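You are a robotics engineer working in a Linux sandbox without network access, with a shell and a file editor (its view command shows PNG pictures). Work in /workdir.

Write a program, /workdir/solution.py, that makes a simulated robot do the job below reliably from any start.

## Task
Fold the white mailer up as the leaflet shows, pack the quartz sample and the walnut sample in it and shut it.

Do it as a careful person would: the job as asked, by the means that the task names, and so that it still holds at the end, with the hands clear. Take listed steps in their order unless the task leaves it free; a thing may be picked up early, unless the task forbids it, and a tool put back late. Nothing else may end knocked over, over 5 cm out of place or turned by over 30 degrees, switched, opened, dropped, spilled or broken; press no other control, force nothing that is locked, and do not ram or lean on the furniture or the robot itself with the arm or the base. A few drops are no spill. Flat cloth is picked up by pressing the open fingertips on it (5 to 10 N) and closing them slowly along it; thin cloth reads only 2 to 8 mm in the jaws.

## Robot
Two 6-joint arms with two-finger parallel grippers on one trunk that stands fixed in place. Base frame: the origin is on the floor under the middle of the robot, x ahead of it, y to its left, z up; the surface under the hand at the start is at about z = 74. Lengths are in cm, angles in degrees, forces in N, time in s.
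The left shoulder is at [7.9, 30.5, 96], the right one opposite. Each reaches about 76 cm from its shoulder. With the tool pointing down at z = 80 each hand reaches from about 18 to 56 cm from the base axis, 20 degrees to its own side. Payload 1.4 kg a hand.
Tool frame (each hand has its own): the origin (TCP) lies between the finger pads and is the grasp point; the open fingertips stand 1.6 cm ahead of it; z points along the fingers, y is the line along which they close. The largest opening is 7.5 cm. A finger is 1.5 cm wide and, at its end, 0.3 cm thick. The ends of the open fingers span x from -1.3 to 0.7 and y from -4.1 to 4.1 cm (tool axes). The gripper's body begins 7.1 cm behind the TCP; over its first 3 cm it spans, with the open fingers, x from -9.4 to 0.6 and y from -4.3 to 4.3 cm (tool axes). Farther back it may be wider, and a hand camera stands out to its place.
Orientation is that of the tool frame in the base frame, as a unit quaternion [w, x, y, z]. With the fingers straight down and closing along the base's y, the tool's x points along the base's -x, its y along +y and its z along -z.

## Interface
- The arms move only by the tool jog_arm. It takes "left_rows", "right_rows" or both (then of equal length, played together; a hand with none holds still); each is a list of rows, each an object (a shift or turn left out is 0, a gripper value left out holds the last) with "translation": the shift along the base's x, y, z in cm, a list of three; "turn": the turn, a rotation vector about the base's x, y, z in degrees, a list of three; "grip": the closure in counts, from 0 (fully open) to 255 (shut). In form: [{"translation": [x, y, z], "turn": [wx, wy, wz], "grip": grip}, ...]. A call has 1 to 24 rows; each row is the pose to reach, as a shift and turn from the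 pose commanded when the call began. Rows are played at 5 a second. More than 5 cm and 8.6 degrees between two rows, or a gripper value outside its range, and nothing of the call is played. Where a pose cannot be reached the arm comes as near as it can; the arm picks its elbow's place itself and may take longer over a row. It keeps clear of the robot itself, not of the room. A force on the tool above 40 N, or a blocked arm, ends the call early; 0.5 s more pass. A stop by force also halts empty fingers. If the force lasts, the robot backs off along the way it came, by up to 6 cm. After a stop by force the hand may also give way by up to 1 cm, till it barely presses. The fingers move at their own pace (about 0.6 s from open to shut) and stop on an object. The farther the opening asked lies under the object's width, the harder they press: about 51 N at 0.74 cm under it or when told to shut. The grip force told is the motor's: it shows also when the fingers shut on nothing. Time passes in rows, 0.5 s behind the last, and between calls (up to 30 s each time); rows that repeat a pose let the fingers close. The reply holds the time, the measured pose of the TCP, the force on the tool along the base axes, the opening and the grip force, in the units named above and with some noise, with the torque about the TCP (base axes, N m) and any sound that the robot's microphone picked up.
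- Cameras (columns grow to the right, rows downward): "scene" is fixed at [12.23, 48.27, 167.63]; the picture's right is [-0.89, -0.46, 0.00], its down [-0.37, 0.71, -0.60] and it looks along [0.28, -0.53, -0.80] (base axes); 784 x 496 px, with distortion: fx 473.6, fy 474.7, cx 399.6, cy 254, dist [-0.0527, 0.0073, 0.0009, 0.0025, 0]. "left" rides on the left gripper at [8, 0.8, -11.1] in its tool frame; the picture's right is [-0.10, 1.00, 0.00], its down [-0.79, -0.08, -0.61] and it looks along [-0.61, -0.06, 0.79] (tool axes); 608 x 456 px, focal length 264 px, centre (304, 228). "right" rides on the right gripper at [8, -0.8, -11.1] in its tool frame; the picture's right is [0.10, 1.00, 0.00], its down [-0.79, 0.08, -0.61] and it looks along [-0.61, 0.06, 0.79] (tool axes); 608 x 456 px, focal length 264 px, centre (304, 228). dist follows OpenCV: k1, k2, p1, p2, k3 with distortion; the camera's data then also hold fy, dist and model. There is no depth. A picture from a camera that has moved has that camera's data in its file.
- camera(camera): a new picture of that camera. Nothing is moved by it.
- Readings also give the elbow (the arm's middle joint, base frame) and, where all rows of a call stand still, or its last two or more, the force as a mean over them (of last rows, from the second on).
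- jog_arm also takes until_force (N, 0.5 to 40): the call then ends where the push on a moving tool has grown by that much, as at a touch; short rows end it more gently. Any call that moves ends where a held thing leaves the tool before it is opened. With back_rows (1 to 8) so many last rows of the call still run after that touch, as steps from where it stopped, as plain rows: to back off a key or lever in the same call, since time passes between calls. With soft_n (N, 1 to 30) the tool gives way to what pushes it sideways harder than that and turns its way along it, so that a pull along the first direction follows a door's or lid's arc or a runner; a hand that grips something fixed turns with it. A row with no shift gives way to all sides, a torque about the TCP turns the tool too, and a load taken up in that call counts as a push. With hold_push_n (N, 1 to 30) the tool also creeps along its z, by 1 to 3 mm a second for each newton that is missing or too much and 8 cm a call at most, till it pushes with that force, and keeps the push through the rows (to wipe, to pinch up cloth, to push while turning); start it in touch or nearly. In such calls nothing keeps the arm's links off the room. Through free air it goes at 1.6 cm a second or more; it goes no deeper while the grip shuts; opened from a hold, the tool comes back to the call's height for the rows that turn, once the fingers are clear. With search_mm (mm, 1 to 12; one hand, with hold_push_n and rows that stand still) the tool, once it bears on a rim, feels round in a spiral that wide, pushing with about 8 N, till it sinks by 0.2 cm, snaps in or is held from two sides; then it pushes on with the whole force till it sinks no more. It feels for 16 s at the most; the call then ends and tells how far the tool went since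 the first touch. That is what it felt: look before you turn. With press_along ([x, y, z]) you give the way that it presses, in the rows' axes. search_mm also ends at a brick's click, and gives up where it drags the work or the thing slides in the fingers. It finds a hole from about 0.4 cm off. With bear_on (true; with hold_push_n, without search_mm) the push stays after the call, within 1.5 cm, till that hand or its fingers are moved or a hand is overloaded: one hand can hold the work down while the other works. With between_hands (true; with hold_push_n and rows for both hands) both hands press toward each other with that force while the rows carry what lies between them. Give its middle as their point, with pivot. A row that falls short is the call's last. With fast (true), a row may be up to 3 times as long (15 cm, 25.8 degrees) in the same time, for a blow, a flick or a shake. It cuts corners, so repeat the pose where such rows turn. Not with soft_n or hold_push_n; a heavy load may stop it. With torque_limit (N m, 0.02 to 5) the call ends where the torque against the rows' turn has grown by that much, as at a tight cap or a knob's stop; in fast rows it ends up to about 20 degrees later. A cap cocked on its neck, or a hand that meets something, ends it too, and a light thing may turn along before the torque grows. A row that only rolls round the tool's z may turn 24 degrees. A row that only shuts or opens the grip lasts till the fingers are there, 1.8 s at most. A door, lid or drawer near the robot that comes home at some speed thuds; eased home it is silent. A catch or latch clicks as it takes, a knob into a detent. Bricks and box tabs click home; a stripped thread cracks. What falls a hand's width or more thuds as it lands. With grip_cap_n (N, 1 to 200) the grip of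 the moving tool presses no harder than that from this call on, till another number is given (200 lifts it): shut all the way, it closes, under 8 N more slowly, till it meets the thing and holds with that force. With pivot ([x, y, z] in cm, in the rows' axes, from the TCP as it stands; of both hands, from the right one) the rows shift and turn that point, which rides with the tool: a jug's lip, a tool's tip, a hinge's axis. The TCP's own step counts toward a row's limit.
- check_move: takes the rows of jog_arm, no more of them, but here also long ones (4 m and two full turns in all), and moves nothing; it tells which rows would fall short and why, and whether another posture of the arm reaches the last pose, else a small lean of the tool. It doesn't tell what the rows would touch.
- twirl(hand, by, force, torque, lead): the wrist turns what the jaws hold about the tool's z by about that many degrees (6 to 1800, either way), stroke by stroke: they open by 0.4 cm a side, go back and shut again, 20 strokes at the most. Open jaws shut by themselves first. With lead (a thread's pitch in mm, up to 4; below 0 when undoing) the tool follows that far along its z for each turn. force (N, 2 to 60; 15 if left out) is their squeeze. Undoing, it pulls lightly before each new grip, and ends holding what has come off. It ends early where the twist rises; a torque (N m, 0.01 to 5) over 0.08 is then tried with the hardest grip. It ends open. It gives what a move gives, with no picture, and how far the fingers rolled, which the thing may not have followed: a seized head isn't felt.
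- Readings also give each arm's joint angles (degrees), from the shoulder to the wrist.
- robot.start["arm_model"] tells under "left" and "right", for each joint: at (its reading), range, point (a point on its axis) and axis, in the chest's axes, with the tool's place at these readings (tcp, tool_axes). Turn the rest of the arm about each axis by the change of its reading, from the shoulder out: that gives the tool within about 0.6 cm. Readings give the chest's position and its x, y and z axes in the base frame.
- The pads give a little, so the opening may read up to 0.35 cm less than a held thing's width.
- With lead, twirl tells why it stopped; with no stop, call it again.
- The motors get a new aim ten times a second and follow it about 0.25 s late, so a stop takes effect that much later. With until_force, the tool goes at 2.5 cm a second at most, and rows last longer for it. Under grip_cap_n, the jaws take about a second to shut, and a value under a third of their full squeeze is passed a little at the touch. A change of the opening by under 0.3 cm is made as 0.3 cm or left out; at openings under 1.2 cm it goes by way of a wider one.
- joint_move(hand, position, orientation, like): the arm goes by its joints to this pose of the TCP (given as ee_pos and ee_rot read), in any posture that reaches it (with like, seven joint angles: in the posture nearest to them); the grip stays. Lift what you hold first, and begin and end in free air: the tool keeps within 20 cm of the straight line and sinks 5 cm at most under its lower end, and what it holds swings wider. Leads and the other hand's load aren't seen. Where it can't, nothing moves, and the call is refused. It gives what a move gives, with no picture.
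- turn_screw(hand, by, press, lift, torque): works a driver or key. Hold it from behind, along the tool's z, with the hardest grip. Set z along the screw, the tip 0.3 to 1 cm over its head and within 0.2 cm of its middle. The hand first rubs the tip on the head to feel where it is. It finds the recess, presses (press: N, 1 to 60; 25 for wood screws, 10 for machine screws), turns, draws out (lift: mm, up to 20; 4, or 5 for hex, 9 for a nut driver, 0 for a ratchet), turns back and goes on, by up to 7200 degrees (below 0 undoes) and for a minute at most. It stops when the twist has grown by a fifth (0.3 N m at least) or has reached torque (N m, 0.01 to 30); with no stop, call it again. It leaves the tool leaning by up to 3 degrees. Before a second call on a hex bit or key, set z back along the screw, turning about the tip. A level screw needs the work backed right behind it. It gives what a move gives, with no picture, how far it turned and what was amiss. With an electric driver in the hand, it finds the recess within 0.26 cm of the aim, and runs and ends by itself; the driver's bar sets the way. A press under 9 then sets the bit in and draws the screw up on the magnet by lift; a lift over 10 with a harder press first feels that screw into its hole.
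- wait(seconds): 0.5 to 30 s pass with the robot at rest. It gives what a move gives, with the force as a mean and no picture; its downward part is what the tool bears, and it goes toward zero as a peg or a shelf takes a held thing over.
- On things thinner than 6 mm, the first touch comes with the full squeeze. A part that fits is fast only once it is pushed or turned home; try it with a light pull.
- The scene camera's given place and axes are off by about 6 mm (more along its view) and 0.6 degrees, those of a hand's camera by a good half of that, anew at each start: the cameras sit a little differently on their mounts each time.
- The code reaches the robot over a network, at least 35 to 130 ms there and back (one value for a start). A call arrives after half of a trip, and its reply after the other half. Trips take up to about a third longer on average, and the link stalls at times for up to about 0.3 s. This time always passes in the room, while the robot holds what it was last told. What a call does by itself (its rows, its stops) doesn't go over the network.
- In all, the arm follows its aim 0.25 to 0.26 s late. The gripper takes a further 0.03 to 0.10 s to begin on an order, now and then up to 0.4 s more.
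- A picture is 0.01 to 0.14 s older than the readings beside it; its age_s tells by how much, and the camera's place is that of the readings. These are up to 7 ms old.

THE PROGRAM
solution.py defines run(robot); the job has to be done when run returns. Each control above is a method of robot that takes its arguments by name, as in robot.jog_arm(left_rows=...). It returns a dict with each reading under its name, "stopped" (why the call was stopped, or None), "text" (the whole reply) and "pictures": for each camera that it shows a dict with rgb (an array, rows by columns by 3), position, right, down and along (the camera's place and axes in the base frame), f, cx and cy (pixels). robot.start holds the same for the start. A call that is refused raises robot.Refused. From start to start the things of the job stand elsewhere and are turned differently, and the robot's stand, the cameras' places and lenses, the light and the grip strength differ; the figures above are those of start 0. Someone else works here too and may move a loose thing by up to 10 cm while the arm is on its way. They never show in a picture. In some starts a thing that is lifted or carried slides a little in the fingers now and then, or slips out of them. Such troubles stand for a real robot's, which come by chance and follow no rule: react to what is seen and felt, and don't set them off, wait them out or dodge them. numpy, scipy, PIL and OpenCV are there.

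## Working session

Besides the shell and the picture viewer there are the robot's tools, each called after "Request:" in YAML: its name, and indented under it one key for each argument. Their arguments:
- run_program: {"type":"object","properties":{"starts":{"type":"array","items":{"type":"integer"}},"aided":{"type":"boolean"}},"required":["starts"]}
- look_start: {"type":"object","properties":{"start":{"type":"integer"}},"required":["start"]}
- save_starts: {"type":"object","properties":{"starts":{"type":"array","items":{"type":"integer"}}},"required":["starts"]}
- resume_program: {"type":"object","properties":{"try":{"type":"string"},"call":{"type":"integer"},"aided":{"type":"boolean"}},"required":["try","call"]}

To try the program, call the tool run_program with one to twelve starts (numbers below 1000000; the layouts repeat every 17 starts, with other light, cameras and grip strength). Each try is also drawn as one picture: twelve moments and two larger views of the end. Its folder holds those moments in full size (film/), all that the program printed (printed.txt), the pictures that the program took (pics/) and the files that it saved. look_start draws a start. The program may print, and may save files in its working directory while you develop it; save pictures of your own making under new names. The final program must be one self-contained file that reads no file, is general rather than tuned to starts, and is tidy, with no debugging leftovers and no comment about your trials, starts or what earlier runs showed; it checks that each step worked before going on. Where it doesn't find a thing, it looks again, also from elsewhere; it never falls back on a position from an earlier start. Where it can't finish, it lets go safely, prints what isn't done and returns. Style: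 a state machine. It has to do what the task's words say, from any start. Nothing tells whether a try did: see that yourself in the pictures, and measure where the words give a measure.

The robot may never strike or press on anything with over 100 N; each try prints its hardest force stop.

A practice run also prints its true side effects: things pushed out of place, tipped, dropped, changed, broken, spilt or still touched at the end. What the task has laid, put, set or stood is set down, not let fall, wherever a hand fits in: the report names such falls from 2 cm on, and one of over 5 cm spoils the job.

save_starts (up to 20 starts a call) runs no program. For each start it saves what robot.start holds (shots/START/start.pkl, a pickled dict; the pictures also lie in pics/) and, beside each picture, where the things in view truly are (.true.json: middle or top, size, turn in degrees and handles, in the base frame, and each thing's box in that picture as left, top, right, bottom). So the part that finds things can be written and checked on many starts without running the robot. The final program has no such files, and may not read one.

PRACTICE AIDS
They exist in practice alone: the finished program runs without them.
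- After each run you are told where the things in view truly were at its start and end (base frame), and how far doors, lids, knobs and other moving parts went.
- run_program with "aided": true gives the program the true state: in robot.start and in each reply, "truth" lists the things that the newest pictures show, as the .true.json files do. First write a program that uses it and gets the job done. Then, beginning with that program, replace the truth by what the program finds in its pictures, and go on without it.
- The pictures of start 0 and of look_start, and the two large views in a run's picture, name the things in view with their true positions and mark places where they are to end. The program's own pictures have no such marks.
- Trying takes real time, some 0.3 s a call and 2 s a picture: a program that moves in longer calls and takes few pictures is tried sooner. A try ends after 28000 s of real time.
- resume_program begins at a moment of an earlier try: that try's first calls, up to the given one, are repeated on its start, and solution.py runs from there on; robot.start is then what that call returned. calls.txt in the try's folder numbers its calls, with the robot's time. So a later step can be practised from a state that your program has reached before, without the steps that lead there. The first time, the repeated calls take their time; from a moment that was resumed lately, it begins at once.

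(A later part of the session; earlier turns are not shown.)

```bash
cd /workdir; cat src/40_see.py src/42_find.py
```

```text
# ------------------------------------------------------------------ seeing the mailer

CAMERAS = ('left', 'right', 'scene')
FINGERTIP = np.array([0.65, 3.85, 0.9])
HAND_SPREAD = np.array([0.4, 0.4, 0.4, 3, 1, 3, 0.15, 0.15, 0.12, 0.15, 0.25, 0, 0.04, 0.04, 0.06, 0.35, 0.35, 0.35])
SCENE_SPREAD = np.array([0.0] * 12 + [0.6, 0.6, 1.0, 0.6, 0.6, 0.6])
VIEW_SLACK = np.array([0.06, 0.06, 0.06, 0.15, 0.15, 0.15])


class Calibration:
    """For each camera the twelve errors of its arm and the six of its mount."""

    def __init__(self, errors=None):
        self.errors = np.zeros((3, 18)) if errors is None else errors
        self.arms = {hand: Arm(hand, errors[:12]) for hand, errors in zip(HANDS, self.errors)}


class View:
    """A picture, with its camera and how the arms stood."""

    def __init__(self, camera, picture, joints, openings):
        self.camera, self.joints, self.openings = camera, joints, openings
        self.rgb = picture['rgb']
        self.blue = cv2.GaussianBlur(self.rgb[..., 2].astype(np.float32), (0, 0), 0.7)
        self.focal = np.array([picture['f'], picture.get('fy', picture['f'])], float)
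        self.middle = np.array([picture['cx'], picture['cy']], float) - 0.5
        self.distortion = picture.get('dist')
        self.frame = pose(picture['position'], axes_from(picture['along'], picture['right']))
        self.mount = self.frame
        if camera in HANDS:
            self.mount = inverse(link_frames(SHOULDER[camera], joints[camera])[6]) @ self.frame
        self.clear = None

    def frame_by(self, calibration):
        """The camera's pose; a hand's camera errs about the fingertips, which it sees."""
        error = shifted(calibration.errors[CAMERAS.index(self.camera), 12:])
        if self.camera not in HANDS:
            return self.mount @ error
        pivot = pose(FINGERTIP * (1, 0, 1))
        return calibration.arms[self.camera].tool(self.joints[self.camera]) @ pivot @ error @ inverse(pivot) @ self.mount

    def place(self, calibration):
        """Set the camera's pose, and mark the pixels that the arms leave clear."""
        self.frame = self.frame_by(calibration)
        covered = np.zeros(self.blue.shape, np.uint8)
        shell = np.array([unit(p) for p in itertools.product((-1, 0, 1), repeat=3) if any(p)]) * 1.15
        for hand, arm in calibration.arms.items():
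            middles = arm.balls(self.joints[hand], self.openings[hand])
            pixels, depth = self.project(middles[:, None] + BALL_RADIUS[:, None, None] * shell)
            for outline in pixels[(depth > 1.5).all(1)]:
                cv2.fillConvexPoly(covered, cv2.convexHull(outline.round().astype(np.int32)), 1)
        covered = cv2.morphologyEx(covered, cv2.MORPH_CLOSE, np.ones((15, 15), np.uint8))
        self.clear = 1 - cv2.dilate(covered, np.ones((7, 7), np.uint8)).astype(np.float32)
        return self

    def project(self, points):
        local = (points - self.frame[:3, 3]) @ self.frame[:3, :3]
        depth = local[..., 2]
        flat = np.clip(local[..., :2] / np.maximum(depth, 1e-3)[..., None], -8, 8)
        if self.distortion is not None:
            k1, k2, p1, p2, k3 = self.distortion
            x, y = np.moveaxis(np.clip(flat, -1.5, 1.5), -1, 0)
            r2 = x * x + y * y
            k = 1 + r2 * (k1 + r2 * (k2 + r2 * k3))
            flat = np.stack([x * k + 2 * p1 * x * y + p2 * (r2 + 2 * x * x),
                             y * k + p1 * (r2 + 2 * y * y) + 2 * p2 * x * y], -1)
        return flat * self.focal + self.middle, depth

    @staticmethod
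    def sample(image, pixels):
        pixels = pixels.astype(np.float32)
        return cv2.remap(image, pixels[..., 0], pixels[..., 1], cv2.INTER_LINEAR)


def mount_shift(views):
    """How far a hand's camera sits off its given place, by where its pictures show the open fingertips."""
    view, image = views[0], np.max([view.blue for view in views], 0)
    rays, tips = [], []
    for side in SIDES:
        tip = FINGERTIP * (1, side, 1)
        local = carry(inverse(view.mount), tip)
        corner = (local[:2] / local[2] * view.focal + view.middle).round().astype(int) - (25, 26)
        window = image[corner[1]:corner[1] + 62, corner[0]:corner[0] + 50]
        dark, light = np.percentile(window, 5), np.median(window[:8])
        finger = np.clip((light - window) / (light - dark + 1e-6) * 2 - 0.5, 0, 1)
        rows, columns = np.indices(window.shape)
        last_row = np.interp(60, np.cumsum(finger.sum(1)), rows[:, 0] + 0.5)
        end = finger * np.clip(last_row - rows + 0.5, 0, 1)
        pixel = corner + np.array([(end * columns).sum(), (end * rows).sum()]) / (end.sum() + 1e-6)
        ray = view.mount[:3, :3] @ unit([*(pixel - view.middle) / view.focal, 1])
        rays.append(np.eye(3) - np.outer(ray, ray))
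        tips.append(rays[-1] @ (tip - view.mount[:3, 3]))
    shift = np.linalg.solve(sum(rays), sum(tips))
    return shift if np.linalg.norm(shift) < 1.5 else np.zeros(3)


def meetings(eye, points, frames, margin):
    """How far beyond each point the line of sight meets each panel; infinite where it passes by."""
    beyond = []
    for name in NAMES:
        back, panel = inverse(frames[name]), PANELS[name]
        start, ends = carry(back, eye), carry(back, points)
        share = start[2] / (start[2] - ends[:, 2] + 1e-9)
        inside = ((start + share[:, None] * (ends - start)) @ panel.normals.T - panel.bounds).max(1) < margin
        beyond.append(np.where(inside & (share > 0), share - 1, np.inf))
    return np.array(beyond).T * np.linalg.norm(points - eye, axis=1)[:, None]


def dot(a, b):
    return (a * b).sum(-1)


class Edges:
    """Where a view should show a step from white card to the bench or to the card's dark cut face."""

    def __init__(self, view, mailer):
        self.view = view
        frames = mailer.frames()
        stack = np.array([frames[name] for name in NAMES])
        index, side = np.tile(np.arange(len(EDGE_PANEL)), 2), np.repeat([1, -1], len(EDGE_PANEL))
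        panel, parent = EDGE_PANEL[index], EDGE_PARENT[index]
        points, along, out = (np.einsum('nij,nj->ni', stack[panel, :3, :3], way[index])
                              for way in (EDGE_POINT, EDGE_ALONG, EDGE_OUT))
        points, face, eye = points + stack[panel, :3, 3], stack[panel, :3, 2], view.frame[:3, 3]
        sight = (points - eye) / np.linalg.norm(points - eye, axis=1)[:, None]
        across = np.cross(sight, along) * side[:, None]
        across /= np.linalg.norm(across, axis=1)[:, None] + 1e-9
        cut_shows = (parent < 0) & (dot(out, sight) < -0.3)
        corner = face * (np.sign(dot(face, across)) * np.where(cut_shows, -1, 1))[:, None]
        points = points + CARD / 2 * np.where(parent[:, None] < 0, corner, across)
        pixels, depth = view.project(points)
        on_bench = points + sight * ((BENCH - points[:, 2]) / np.minimum(sight[:, 2], -1e-3))[:, None]
        open_view = (on_bench[:, 0] < 85) & (np.abs(on_bench[:, 1]) < 62)
        white, beside = (np.isfinite(meetings(eye, points + gap * across, frames, 0)).any(1) for gap in (-0.35, 0.2))
        own = (panel[:, None] == np.arange(len(NAMES))) | (parent[:, None] == np.arange(len(NAMES)))
        shown = white & (cut_shows | (open_view & ~beside & (dot(across, out) > 0)))
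        shown &= (depth > 3) & (view.sample(view.clear, pixels[None])[0] > 0.99)
        shown &= ~((meetings(eye, points, frames, 0.2) < -0.4) & ~own).any(1)
        self.panel, self.points, self.pixels = panel[shown], points[shown], pixels[shown]
        tangent = view.project(self.points + 0.01 * along[shown])[0] - self.pixels
        step = (view.project(self.points + 0.01 * across[shown])[0] - self.pixels) / 0.01
        normal = tangent[:, ::-1] * (1, -1) / (np.linalg.norm(tangent, axis=1)[:, None] + 1e-9)
        scale = (normal * step).sum(1)
        self.normal = normal * np.sign(scale)[:, None]
        gradient = across[shown] * np.abs(scale)[:, None]
        self.response = np.hstack([gradient, np.cross(self.points, gradient)])

    def search(self, reach):
        """For each edge point how many pixels off the picture has it, and how sure that is, from 0 to 1."""
        if not len(self.points):
            return np.zeros(0), np.zeros(0)
        steps = np.arange(-reach - 1.5, reach + 1.6, 0.5)
        pixels = self.pixels[:, None] + self.normal[:, None] * steps[:, None]
        profile = self.view.sample(self.view.blue, pixels)
        clear = self.view.sample(self.view.clear, pixels) > 0.99
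        inner, outer = profile[:, :-4], profile[:, 4:]
        drop = (inner - outer) * (clear[:, :-4] & clear[:, 4:])
        contrast = drop / (inner + 10) * np.clip((inner - 60) / 40, 0, 1)
        offsets = steps[2:-2]
        peak = (drop[:, 1:-1] >= drop[:, :-2]) & (drop[:, 1:-1] >= drop[:, 2:])
        sure = np.clip((contrast[:, 1:-1] - 0.04) / 0.15, 0, 1) * peak
        best = (sure * (1 - 0.5 * (offsets[1:-1] / reach) ** 2)).argmax(1)
        rows = np.arange(len(best))
        a, b, c = (drop[rows, best + k] for k in range(3))
        fine = np.clip(0.5 * (a - c) / (a - 2 * b + c - 1e-6), -1, 1)
        return offsets[best + 1] + 0.5 * fine, sure[rows, best]


class Fit:
    """A mailer, and if asked a calibration, moved from a guess till the edges lie on those of the pictures."""

    def __init__(self, views, guess, calibration, box_spread, hinge_spread, reaches=(16, 10, 6, 4, 3, 2), calibrate=False):
        self.views, self.guess, self.errors, self.calibrate = views, guess, calibration.errors, calibrate
        self.calibration = calibration
        parts = [box_spread, [hinge_spread.get(name, 0) for name in HINGES], np.tile(VIEW_SLACK, len(views))]
        parts += [HAND_SPREAD, HAND_SPREAD, SCENE_SPREAD] * calibrate
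        self.spread, self.bounds = np.concatenate(parts), np.cumsum([len(part) for part in parts])
        change = np.zeros(len(self.spread))
        for reach in reaches:
            self.apply(change * self.spread)
            rows, offsets, weights = self.measure(reach)
            step = np.zeros(len(change))
            for scale in reach * np.array([1, 0.5, 0.25, 0.17]):
                weight = weights / (scale ** 2 + (offsets - rows @ step) ** 2) / 4
                step = np.linalg.solve((rows.T * weight) @ rows + np.eye(len(step)), rows.T @ (weight * offsets) - change)
            change += step
        self.apply(change * self.spread)
        edges = [Edges(view, self.mailer) for view in views]
        self.panels = np.concatenate([edge.panel for edge in edges])
        self.sure = np.concatenate([edge.search(2)[1] for edge in edges])
        self.score = self.sure.sum() - 0.3 * len(self.sure) - (change[6:self.bounds[1]] ** 2).sum() / 2

    def share(self):
        """What share of the edges that should show the pictures bear out."""
        return self.sure.sum() / (len(self.sure) + 10)

    def apply(self, change):
        box, hinges, slack, errors = np.split(change, self.bounds[:3])
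        self.mailer = Mailer(self.guess.frame @ shifted(box),
                             {name: self.guess.angles[name] + d for name, d in zip(HINGES, hinges)})
        if self.calibrate:
            self.calibration = Calibration(self.errors + errors.reshape(3, -1))
        for view, own in zip(self.views, slack.reshape(-1, 6)):
            view.frame = view.frame_by(self.calibration) @ shifted(own)

    def measure(self, reach):
        """How each edge point would move with each unknown, how far off it is, and how sure that is."""
        frames = self.mailer.frames()
        hinges = np.array([twist(frames[name][:3, :3] @ PANELS[name].axis, carry(frames[name], PANELS[name].crease))
                           for name in HINGES])
        nudged = [Calibration(self.calibration.errors + 0.01 * error) for error in np.eye(18) if self.calibrate]
        rows, found = [], []
        for k, view in enumerate(self.views):
            edges = Edges(view, self.mailer)
            row = np.zeros((len(edges.panel), len(self.spread)))
            box, creases, slack, errors = np.split(row, self.bounds[:3], axis=1)
            box[:] = edges.response @ np.array(free_twists(self.mailer.frame)).T
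            creases[:] = (edges.response @ hinges.T) * CARRIES[edges.panel]
            slack[:, 6 * k:6 * k + 6] = -edges.response @ np.array(free_twists(view.frame)).T
            for index, calibration in enumerate(nudged, 18 * CAMERAS.index(view.camera)):
                motion = view.frame_by(calibration) @ inverse(view.frame_by(self.calibration))
                errors[:, index] = -edges.response @ [*motion[:3, 3], *np.radians(rotation_vector(motion))] / 0.01
            rows.append(row * self.spread)
            found.append(edges.search(reach))
        return np.vstack(rows), *np.hstack(found)


# ------------------------------------------------------------------ searching the bench

SAMPLE = np.array([10.0, 5.0, 1.8])
SAMPLE_OUTLINE = np.array([(5, 2.5, 0), (-5, 2.5, 0), (-5, -2.5, 0), (5, -2.5, 0)], float)
CELL = 0.5
GRID = np.stack([*np.meshgrid(np.arange(5, 90, CELL), np.arange(-72, 72, CELL), indexing='ij')], -1)


def from_above(view, image, height=BENCH):
    """An image of a view as a map of the bench, and where that map is valid."""
    points = np.dstack([GRID, np.full(GRID.shape[:2], height)])
    pixels, depth = view.project(points)
    steep = view.frame[2, 3] - height > 0.3 * np.linalg.norm(points - view.frame[:3, 3], axis=2)
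    return view.sample(image, pixels), (view.sample(view.clear, pixels) > 0.99) & (depth > 3) & steep


def map_value(image, points):
    cells = np.clip(((points[..., :2] - GRID[0, 0]) / CELL).round().astype(int), 0, np.array(image.shape[:2]) - 1)
    return image[cells[..., 0], cells[..., 1]]


def distance_map(marked):
    return CELL * cv2.distanceTransform((~marked).astype(np.uint8), cv2.DIST_L2, 3).clip(0, 1000)


def footprint(outlines):
    """The cells of the map that lie under any of these convex outlines."""
    covered = np.zeros(GRID.shape[:2], np.uint8)
    for outline in outlines:
        cv2.fillConvexPoly(covered, ((outline[:, :2] - GRID[0, 0]) / CELL).round().astype(np.int32)[:, ::-1].copy(), 1)
    return covered > 0


def tints(view, height=BENCH):
    """A map of a view's brightness, redness and yellowness as they differ from the bench's, and where it is valid."""
    rgb, valid = from_above(view, view.rgb, height)
    red, green, blue = np.moveaxis(np.log(rgb.astype(np.float32) + 5), -1, 0)
    tint = np.dstack([green, red - green, green - blue])
    near = tint[valid & (GRID[..., 0] > 32) & (GRID[..., 0] < 70) & (np.abs(GRID[..., 1]) < 56)]
    if len(near) < 500:
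        return tint, valid & False
    warmth = near[:, 1] + near[:, 2]
    return tint - np.median(near[warmth > np.percentile(warmth, 85) - 0.12], 0), valid


def find_blank(views):
    """The flat blank whose outline lies best on the steps from white to dark."""
    slopes, counts = np.zeros((2, *GRID.shape[:2]), np.float32), np.zeros(GRID.shape[:2], np.float32)
    for view in views:
        blue, valid = from_above(view, view.blue)
        slope = np.array(np.gradient(cv2.GaussianBlur(np.log(blue + 10), (0, 0), 1.0)))
        valid = cv2.erode(valid.astype(np.uint8), np.ones((5, 5), np.uint8))
        slopes += valid * slope / np.maximum(np.hypot(*slope), 0.04)
        counts += valid
    slopes = [cv2.GaussianBlur(slope / np.maximum(counts, 1), (0, 0), 1.0) for slope in slopes]
    cut, half, best = EDGE_PARENT < 0, int(31 / CELL), (-np.inf,)
    for yaw in range(0, 360, 3):
        axes = rotation(Z * yaw)[:2]
        cells = tuple((EDGE_POINT[cut] @ axes.T / CELL + half).round().astype(int).T)
        score = 0
        for slope, outward in zip(slopes, axes @ EDGE_OUT[cut].T):
            kernel = np.zeros((2 * half + 1, 2 * half + 1), np.float32)
            np.add.at(kernel, cells, -outward)
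            score = score + cv2.filter2D(slope, -1, kernel, borderType=cv2.BORDER_CONSTANT)
        best = max(best, (score.max(), *GRID[np.unravel_index(score.argmax(), score.shape)], yaw))
    return Mailer.lying(*best[1:])


def find_edge(views, covered):
    """The x of the bench's front edge: the last step in colour that the views agree on; None if they show none."""
    steps = []
    for view in views:
        tint, valid = tints(view)
        valid = ((valid & ~covered)[2:] & (valid & ~covered)[:-2]).reshape(len(tint) - 2, -1, 16).all(2)
        step = np.abs(np.median((tint[2:] - tint[:-2]).reshape(*valid.shape, 16, 3), 2)) @ (1, 2, 2)
        steps.append(np.where(valid, step, -1)[:, 3:-3])
    profile = np.array([np.percentile(row[row >= 0], 30) if (row >= 0).sum() > 4 else 0 for row in np.hstack(steps)])
    xs = GRID[1:-1, 0, 0]
    rows = np.flatnonzero((xs > ROBOT_DECK[1][0] + 1) & (xs < 42))
    leads = [min(profile[k], 0.3) + profile[k] / 100 - profile[k + 3:rows[-1] + 8].max() for k in rows]
    top = rows[np.argmax(leads)] + np.arange(-1, 2)
    return float(np.average(xs[top], weights=profile[top] ** 2)) if max(leads) > 0.03 else None


def find_clutter(views, covered):
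    """The cells under anything large that stands on the far part of the bench: most views show no wood there."""
    votes = np.zeros(GRID.shape[:2])
    for view in views:
        tint, valid = tints(view)
        votes += valid * np.where(cv2.blur(tint[..., 1], (3, 3)) < -0.05, 1, -1.5)
    pale = ((votes > 0) & ~covered & (GRID[..., 0] > 45)).astype(np.uint8)
    pale = cv2.morphologyEx(pale, cv2.MORPH_CLOSE, np.ones((5, 5), np.uint8))
    return cv2.morphologyEx(pale, cv2.MORPH_OPEN, np.ones((17, 17), np.uint8)) > 0


def find_samples(views, covered):
    """Blocks of a sample's size whose colour is not the bench's, the plainest first."""
    height = BENCH + SAMPLE[2] / 2
    odd, counts = np.zeros((2, *GRID.shape[:2]), np.float32)
    for view in views:
        tint, valid = tints(view, height)
        weight = (valid & ~covered) / (np.linalg.norm(GRID - view.frame[:2, 3], axis=2) + 15) ** 2
        odd += weight * np.clip(np.abs(tint[..., 1]) / 0.06 + np.abs(tint[..., 0]) - 0.4, 0, 1)
        counts += weight
    odd = np.where(counts > 0, odd / (counts + 1e-9), 0.3).astype(np.float32)
    offsets, yaws, scores = GRID[:37, :37] - GRID[18, 18], np.arange(0, 180, 4), []
    for yaw in yaws:
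        beyond = (np.abs(offsets @ rotation(Z * yaw)[:2, :2]) - SAMPLE[:2] / 2).max(-1)
        inside, ring = np.clip(0.5 - beyond, 0, 1), np.clip(np.minimum(beyond, 2.5 - beyond), 0, 1)
        scores.append(cv2.filter2D(odd, -1, (inside / inside.sum() - ring / ring.sum()).astype(np.float32)))
    scores, found = np.array(scores), []
    while scores.max() > 0.48:
        turn, *cell = np.unravel_index(scores.argmax(), scores.shape)
        found.append(pose((*GRID[tuple(cell)], height), rotation(Z * yaws[turn])))
        scores[:, np.linalg.norm(GRID - GRID[tuple(cell)], axis=2) < 6] = 0
    return found
```

```bash
cd /workdir; cat src/45_room.py src/50_rig.py src/60_job.py
```

```text
# ------------------------------------------------------------------ keeping clear

ROBOT_DECK = (np.array([-20, -45, 81.0]), np.array([15.7, 45, 86.0]))


def slab_distance(points, frame, outline, thickness):
    """About how far points are from a convex slab that lies round the x-y plane of its frame."""
    local = carry(inverse(frame), points)
    normals, bounds = half_planes(outline)
    beside = (local @ normals.T - bounds).max(-1)
    return np.hypot(np.maximum(beside, 0), np.maximum(np.abs(local[..., 2]) - thickness / 2, 0))


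class Room:
    """What one arm has to keep clear of: bench, robot, mailer, samples and whatever else stands about."""

    def __init__(self, arm, opening, other_arm, mailer, samples, clutter):
        self.arm, self.opening, self.other_arm, self.clutter = arm, opening, other_arm, clutter
        self.slabs = [(frame, SAMPLE_OUTLINE, SAMPLE[2]) for frame in samples]
        if mailer:
            self.slabs += [(frame, PANELS[name].outline, CARD) for name, frame in mailer.frames().items()]

    def clearance(self, postures, fingers=True):
        """For each set of joint angles the least gap round the arm, with or without its fingers."""
        balls = np.array([self.arm.balls(joints, self.opening) for joints in postures])
        deck = np.linalg.norm(np.maximum(np.maximum(ROBOT_DECK[0] - balls, balls - ROBOT_DECK[1]), 0), axis=-1)
        squares = (balls ** 2).sum(-1)[..., None] + (self.other_arm ** 2).sum(-1) - 2 * balls @ self.other_arm.T
        arm = (np.sqrt(np.maximum(squares, 0)) - BALL_RADIUS).min(-1)
        gaps = [balls[..., 2] - BENCH, deck - 1, arm - 2, map_value(self.clutter, balls)]
        gaps += [slab_distance(balls, *slab) for slab in self.slabs]
        return (np.min(gaps, 0) - BALL_RADIUS)[:, fingers | (BALL_SIDE == 0)].min(1)

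    def passes(self, a, b, ends, gap):
        """Whether the straight way between two postures is clear; less will do close to the whole way's ends."""
        postures = np.linspace(a, b, int(joint_span(a, b) / 2) + 2)
        needed = np.min([np.minimum(gap, own - 0.3 + np.abs(postures - end).max(1) / 12) for end, own in ends], 0)
        return bool((self.clearance(postures) >= needed).all())

    def way(self, start, goal, gap=2.0):
        """Postures that lead from start to goal clear of everything, or None."""
        ends = list(zip((start, goal), self.clearance([start, goal])))
        if self.passes(start, goal, ends, gap):
            return [start, goal]
        random = np.random.default_rng(0)
        trees = ([[start]], [[goal]])
        for attempt in range(400):
            tree, other = trees[attempt % 2], trees[1 - attempt % 2]
            branch = tree[random.integers(len(tree))]
            tool = self.arm.tool(branch[-1])
            tool[:3, 3] += (Z * random.uniform(0, 1) - tool[:3, 2] * random.uniform(0, 1)) * random.uniform(3, 14)
            stray = random.normal(size=6) * (5, 5, 3, 12, 12, 20) * min(1.0, attempt / 40)
            posture = self.arm.joints(shifted_in_place(tool, stray))
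            if joint_margin(posture) < 4 or not self.passes(branch[-1], posture, ends, gap):
                continue
            tree.append(branch + [posture])
            for rest in sorted(other, key=lambda b: joint_span(posture, b[-1]))[:3]:
                if self.passes(posture, rest[-1], ends, gap):
                    way = tree[-1] + rest[::-1]
                    return self.shortened(way[::-1] if attempt % 2 else way, ends, gap)
        return None

    def shortened(self, way, ends, gap):
        for k in range(len(way) - 2, 0, -1):
            if self.passes(way[k - 1], way[k + 1], ends, gap):
                del way[k]
        return way


def joint_span(a, b):
    return float((np.abs(a - b) * (1.5, 1.5, 1.3, 1, 0.8, 0.5)).max())


def shifted_in_place(tool, six):
    return pose(tool[:3, 3] + six[:3], rotation(six[3:]) @ tool[:3, :3])


# ------------------------------------------------------------------ moving

SHUT, OPEN = 0.0, 7.5


class Setback(Exception):
    """A step did not go as it should."""


def quaternion_axes(quaternion):
    w, *vector = unit(quaternion)
    size = np.linalg.norm(vector)
    return rotation(np.array(vector) / (size + 1e-12) * math.degrees(2 * math.atan2(size, w)))


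class Rig:
    """Moves the hands to true poses, whatever their readings' errors, and takes pictures."""

    def __init__(self, robot):
        self.robot = robot
        self.reply = robot.start
        self.calibration = Calibration()
        self.command = {hand: self.reading(hand) for hand in HANDS}
        self.target = {hand: self.tool(hand) for hand in HANDS}
        self.jaws = {hand: OPEN for hand in HANDS}
        self.holding = set()
        self.heard = []

    def recalibrate(self, calibration):
        self.calibration = calibration
        self.target = {hand: self.tool(hand) for hand in HANDS}

    def arm(self, hand):
        return self.calibration.arms[hand]

    def reading(self, hand):
        return pose(self.reply[hand + '_ee_pos'], quaternion_axes(self.reply[hand + '_ee_rot']))

    def joints(self, hand):
        return solve_joints(SHOULDER[hand], self.reading(hand))

    def tool(self, hand):
        return self.arm(hand).tool(self.joints(hand))

    def strain(self, hand):
        """How far the fingertips are told to go beyond where they are."""
        return carry(self.target[hand], TIP) - carry(self.tool(hand), TIP)

    def opening(self, hand):
        return self.reply[hand + '_opening']

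    def force(self, hand):
        return np.array(self.reply[hand + '_contact_force'], float)

    def as_command(self, hand, tool):
        return link_frames(SHOULDER[hand], self.arm(hand).joints(tool))[6]

    def move(self, paths, jaws=None, step=3.0, turn=7.5, rest=0, **options):
        """Take the hands through their lists of poses together; False if that was cut short.

        jaws gives for a hand its opening, or one for each pose."""
        jaws = jaws or {}
        paths = {hand: [self.target[hand]] for hand in jaws if hand not in paths} | paths
        count = max(map(len, paths.values()))
        paths = {hand: [self.target[hand], *path] + path[-1:] * (count - len(path)) for hand, path in paths.items()}
        widths = {hand: np.broadcast_to(jaws.get(hand, self.jaws[hand]), count) for hand in paths}
        rows = {hand: [] for hand in paths}
        for k in range(count):
            gaps = np.array([apart(path[k], path[k + 1]) for path in paths.values()])
            parts = max(1, math.ceil((gaps / (step, turn)).max() - 1e-3))
            for hand, path in paths.items():
                before = widths[hand][max(k - 1, 0)]
                rows[hand] += [(between(path[k], path[k + 1], share), before + share * (widths[hand][k] - before))
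                               for share in np.arange(1, parts + 1) / parts]
        rows = {hand: row + row[-1:] * rest for hand, row in rows.items()}
        total = len(next(iter(rows.values())))
        return all(self.jog({hand: row[k:k + 22] for hand, row in rows.items()}, options) for k in range(0, total, 22))

    def jog(self, rows, options):
        commands = {hand: [self.as_command(hand, tool) for tool, _ in row] for hand, row in rows.items()}
        lead = max((np.array(apart(self.command[h], commands[h][0])) / (4.9, 8.4)).max() for h in rows)
        arguments = {}
        for hand, row in rows.items():
            start = self.command[hand]
            extra = [between(start, commands[hand][0], k / math.ceil(lead)) for k in range(1, math.ceil(lead))]
            widths = [row[0][1]] * len(extra) + [width for _, width in row]
            arguments[hand + '_rows'] = [
                {'translation': (aim[:3, 3] - start[:3, 3]).tolist(),
                 'turn': rotation_vector(aim[:3, :3] @ start[:3, :3].T).tolist(),
                 'grip': int(round(255 * (1 - width / OPEN)))} for aim, width in zip(extra + commands[hand], widths)]
        self.reply = self.robot.jog_arm(**arguments, **options)
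        self.heard += re.findall(r'\w+', self.reply.get('heard', ''))
        cut_short = bool(self.reply['stopped']) or any('reach' in key for key in self.reply)
        brushed = re.search(r'row (\d+) \((\w+) hand\): the held thing left', self.reply['stopped'] or '')
        for hand, row in rows.items():
            self.command[hand], (self.target[hand], self.jaws[hand]) = commands[hand][-1], row[-1]
            if cut_short:
                self.command[hand], self.target[hand] = self.reading(hand), self.tool(hand)
        if brushed and brushed[2] not in self.holding:
            done = max(0, int(brushed[1]) - 1 - len(extra))
            return self.jog({hand: row[done:] for hand, row in rows.items()}, options)
        return not cut_short

    def wait(self, seconds):
        self.reply = self.robot.wait(seconds=seconds)

    def look(self, camera):
        return self.view(camera, self.robot.camera(camera=camera)['pictures'][camera])

    def view(self, camera, picture):
        joints, openings = ({hand: read(hand) for hand in HANDS} for read in (self.joints, self.opening))
        return View(camera, picture, joints, openings).place(self.calibration)


# ------------------------------------------------------------------ the job

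EYE, SIGHT = np.array([8, 0, -11.1]), unit((-0.36, 0, 0.93))
ON_BENCH = np.array([1, 1, 0, 0, 0, 3.0])
HELD = np.array([1, 1, 0.3, 2, 1, 3.0])


def leaning(toward, lean, camera):
    """The tool's axes with its wrist leaning toward one heading and its camera on the side of another."""
    c, s = cos_sin(lean)
    return axes_from(-c * Z - s * heading(toward), heading(camera))


def moved(tool, shift):
    return pose(tool[:3, 3] + shift, tool[:3, :3])


def raised(tool, height):
    return moved(tool, height * Z)


def withdrawn(tool, distance):
    return tool @ pose(-distance * Z)


class Stance:
    """Poses of a hand, given in the mailer's frame, mirrored in x if asked, with heights above its underside."""

    def __init__(self, mailer, mirror=1):
        self.origin = carry(mailer.frame, -Z * CARD / 2)
        self.axes = mailer.frame[:3, :3] * (mirror, 1, 1)

    def point(self, place):
        return self.origin + self.axes @ place

    def local(self, point):
        return self.axes.T @ (point - self.origin)

    def hand(self, tip, lean=(0, 0), camera=180):
        """The fingertips at tip, the wrist leaning toward +x and +y by lean, the camera on the side of that heading."""
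        axes = axes_from(-self.axes @ [*np.tan(np.radians(lean)), 1], self.axes @ heading(camera))
        return pose(self.point(tip) - axes @ TIP, axes)


def by_finger(tool, opening, side):
    """The pose of open jaws whose finger toward side stands where the tool's shut fingers stood."""
    return tool @ pose(-np.sign(tool[:3, 1] @ side) * opening / 2 * Y)


def behind(angle, radius, gap=0.45):
    """Where, across a crease and above the bench, a fingertip pushes its flap to this angle."""
    c, s = cos_sin(angle)
    return radius * c + gap * s, CARD / 2 + radius * s - gap * c


class Worker:
    """What is known of the bench, and the motions and looks that all steps share."""

    def __init__(self, robot):
        self.rig = Rig(robot)
        self.mailer = None
        self.edge = None
        self.clutter = distance_map(GRID[..., 0] > 57)
        self.samples = {}
        self.packed = []
        self.locked = []
        self.lookouts = itertools.cycle([[(38, 40), (40, 14)], [(32, 44), (46, 28)], [(44, 44), (32, 24)]])
        self.holding = self.rig.holding

    def room(self, hand, mailer=None):
        rig, mate = self.rig, other(hand)
        return Room(rig.arm(hand), rig.opening(hand), rig.arm(mate).balls(rig.joints(mate), rig.opening(mate)),
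                    mailer or self.mailer, self.samples.values(), self.clutter)

    def merit(self, hand, path, mailer=None):
        """How roomy a list of poses is, for the joints and for all but the fingers."""
        postures = [self.rig.arm(hand).joints(tool) for tool in path]
        return min(min(map(joint_margin, postures)) / 4, self.room(hand, mailer).clearance(postures, False).min())

    def go(self, hand, tool, opening=None):
        """Bring a hand to a pose by a clear way."""
        rig, room = self.rig, self.room(hand)
        opening = rig.jaws[hand] if opening is None else opening
        room.opening = max(room.opening, opening)
        goal = room.arm.joints(tool)
        way = room.way(rig.joints(hand), goal) if joint_margin(goal) > 0 else None
        if way is None:
            raise Setback(f'the {hand} hand finds no clear way')
        path = [room.arm.tool(joints) for a, b in zip(way, way[1:])
                for joints in np.linspace(a, b, int(joint_span(a, b) / 6) + 2)[1:]]
        self.move({hand: path}, {hand: opening}, step=4, rest=1)

    def move(self, paths, jaws=None, **options):
        if not self.rig.move(paths, jaws, **options):
            raise Setback('a move was cut short')

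    def grip_on(self, hand, panel='front'):
        """For a hand that pinches a panel, the function that gives its pose for each state of the mailer."""
        grip = inverse(self.mailer.frames()[panel]) @ self.rig.tool(hand)
        grip = pose(grip[:3, 3] * (1, 1, 0), axes_from(grip[:3, 2] * (1, 1, 0), grip[:3, 0] * (1, 1, 0)))
        return lambda mailer, angle: mailer.folded({panel: angle}).frames()[panel] @ grip

    def bear_down(self, hand, tool, newtons):
        """Aim a hand deeper and deeper below a pose till it presses that hard; the depth that this took."""
        self.move({hand: [tool]}, rest=2)
        free = self.rig.force(hand)[2]
        for depth in np.arange(0.4, 1.5, 0.2):
            self.move({hand: [raised(tool, -depth)]}, rest=2)
            if self.rig.force(hand)[2] - free > newtons - 2:
                break
        return depth

    def let_go(self, hand, opening=3.0, distance=5.0):
        self.holding.discard(hand)
        self.move({}, {hand: opening}, rest=2)
        self.move({hand: [withdrawn(self.rig.target[hand], distance)]}, step=1.5)

    def park(self, hand):
        side = OWN_SIDE[hand]
        self.go(hand, pose((26, side * 44, 94), leaning(0, 0, 180 + side * 35)))

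    def overlook(self, hand, point, opening=None):
        """Hold a hand above its side of the bench, its camera toward a point."""
        side = OWN_SIDE[hand]
        tools = []
        for bearing, lean, far in itertools.product((90, 110, 70, 130, 160), (15, 25, 5), (34, 30)):
            axes = leaning(side * bearing, lean, side * bearing)
            tools.append(pose(point - far * axes @ SIGHT - axes @ EYE, axes))
        self.go(hand, max(tools, key=lambda tool: min(3.0, self.merit(hand, [tool]))), opening)

    def look(self):
        return [self.rig.look(camera) for camera in CAMERAS]

    def survey(self, creases=None):
        """Observe the mailer with the free hands held above it."""
        for hand in HANDS:
            if hand not in self.holding:
                self.overlook(hand, self.mailer.centre + 3 * Z)
        self.observe(self.look(), creases)

    def observe(self, views, creases=None, guesses=None):
        """Fit the mailer to pictures, with the named creases free.

        The mailer as a whole, and each crease's angle, may come with several guesses: the best fit is kept."""
        creases, box = creases or {}, HELD if self.holding else ON_BENCH
        spread = {name: 8.0 if name in creases else 1.0 * (abs(angle) > 5) for name, angle in self.mailer.angles.items()}

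        def best_of(mailers, **options):
            return max((Fit(views, mailer, self.rig.calibration, box, spread, **options) for mailer in mailers),
                       key=lambda fit: fit.score)
        fit = best_of(guesses or [self.mailer if self.holding else self.mailer.level()])
        if fit.share() < 0.5 and not self.holding:
            around = [self.mailer.level().moved(pose((x, y, 0))) for x, y in itertools.product(range(-10, 11, 4), repeat=2)]
            fit = best_of([fit.mailer, best_of(around, reaches=(30, 20, 12, 6)).mailer])
        for name, angles in creases.items():
            if angles:
                fit = best_of([fit.mailer] + [fit.mailer.folded({name: angle}) for angle in angles])
        self.fit = fit  # dev
        self.trace('seen')
        if fit.share() < 0.4:
            raise Setback('the mailer does not look as it should')
        self.mailer = fit.mailer

    def confirm(self):
        """Make sure, just before touching it, that the mailer is still where it was."""
        before = self.mailer
        self.observe(self.look())
        distance, angle = apart(before.level().frame, self.mailer.level().frame)
        self.mailer = before if distance < 1 and angle < 4 else self.mailer
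        if self.mailer is not before:
            raise Setback('the mailer is no longer where it was')


class Explorer(Worker):
    """Finds what is on the bench, and the robot's own errors."""

    def look_round(self, spots):
        views = []
        for x, y in spots:
            for hand in HANDS:
                self.overlook(hand, np.array([x, OWN_SIDE[hand] * y, BENCH]), OPEN)
            views += [self.rig.look(hand) for hand in HANDS]
        return views

    def covered(self):
        """The cells of the map on and just round the mailer."""
        return distance_map(footprint(self.mailer.outlines().values())) < 1.5

    def viewpoints(self, hand, count):
        """Roomy poses, as unlike as may be, from which a hand's camera sees the blank past its fingers."""
        random, room, postures = np.random.default_rng(1), self.room(hand), []
        for _ in range(900):
            axes = leaning(random.uniform(0, 360), random.uniform(0, 60), random.uniform(0, 360))
            sight = axes @ SIGHT
            tool = pose(carry(self.mailer.frame, 2 * Y) - sight * random.uniform(23, 30) - axes @ EYE, axes)
            joints = room.arm.joints(tool)
            if sight[2] < -0.55 and joint_margin(joints) > 8 and room.clearance([joints])[0] > 3.5:
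                postures.append(joints)
        if len(postures) <= count:
            raise Setback(f'the {hand} hand cannot look at the blank')
        spread, chosen = np.array(postures) * (2, 1, 1, 1, 2, 0.5), [0]
        while len(chosen) <= count:
            chosen.append(int(np.linalg.norm(spread[:, None] - spread[chosen], axis=2).min(1).argmax()))
        return [room.arm.tool(postures[k]) for k in sorted(chosen[1:], key=lambda k: postures[k][5])]

    def calibrate(self):
        """Learn the errors of joints and cameras from pictures of the flat blank."""
        rig, views, errors = self.rig, [], np.zeros((3, 18))
        self.park(HANDS[1])
        for index, hand in enumerate(HANDS):
            for tool in self.viewpoints(hand, 8):
                self.go(hand, tool, OPEN)
                views.append(rig.look(hand))
            errors[index, 12:15] = mount_shift(views[-8:])
            self.park(hand)
        views.append(rig.look('scene'))
        first = Calibration(errors)
        views = [view.place(first) for view in views]
        fit = Fit(views, find_blank(views), first, ON_BENCH, {}, (30, 20, 12, 8, 5, 3, 2), calibrate=True)
        self.fit = fit  # dev
        self.trace('seen')
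        if fit.share() < 0.75:
            raise Setback('the pictures of the blank do not agree')
        self.mailer = fit.mailer
        rig.recalibrate(fit.calibration)
        return views

    def samples_in(self, views):
        """The samples that pictures show on the open bench."""
        off_bench = (GRID[..., 0] < self.edge + 0.5) | (GRID[..., 0] > 75) | (np.abs(GRID[..., 1]) > 66)
        return find_samples(views, self.covered() | (self.clutter < 3) | off_bench)

    def explore(self):
        spots = next(self.lookouts)
        views = self.look_round(spots) + [self.rig.look('scene')]
        self.mailer = find_blank(views)
        self.clutter = distance_map(find_clutter(views, self.covered()))
        more = self.calibrate()
        views = [view.place(self.rig.calibration) for view in views]
        self.clutter = distance_map(find_clutter(views + more, self.covered()))
        self.edge = find_edge([view for view in views + more if view.camera in HANDS], self.covered())
        if self.edge is None:
            raise Setback("the bench's edge does not show")
        self.note_samples(views)

    def note_samples(self, views):
        """Share out the samples that are not yet packed between the hands, looking from elsewhere if one is missing."""
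        hands = [hand for hand in HANDS if hand not in self.packed]
        for _ in range(3):
            found = self.samples_in(views)[:len(hands)]
            if len(found) == len(hands):
                self.samples = dict(zip(hands, sorted(found, key=lambda frame: -frame[1, 3])))
                self.trace(f'samples {[(f[:2, 3], round(yaw_of(f))) for f in self.samples.values()]} edge {self.edge:.1f}', ())
                return
            views = self.look_round(next(self.lookouts)) + [self.rig.look('scene')]
        raise Setback('a sample is not to be seen')
```

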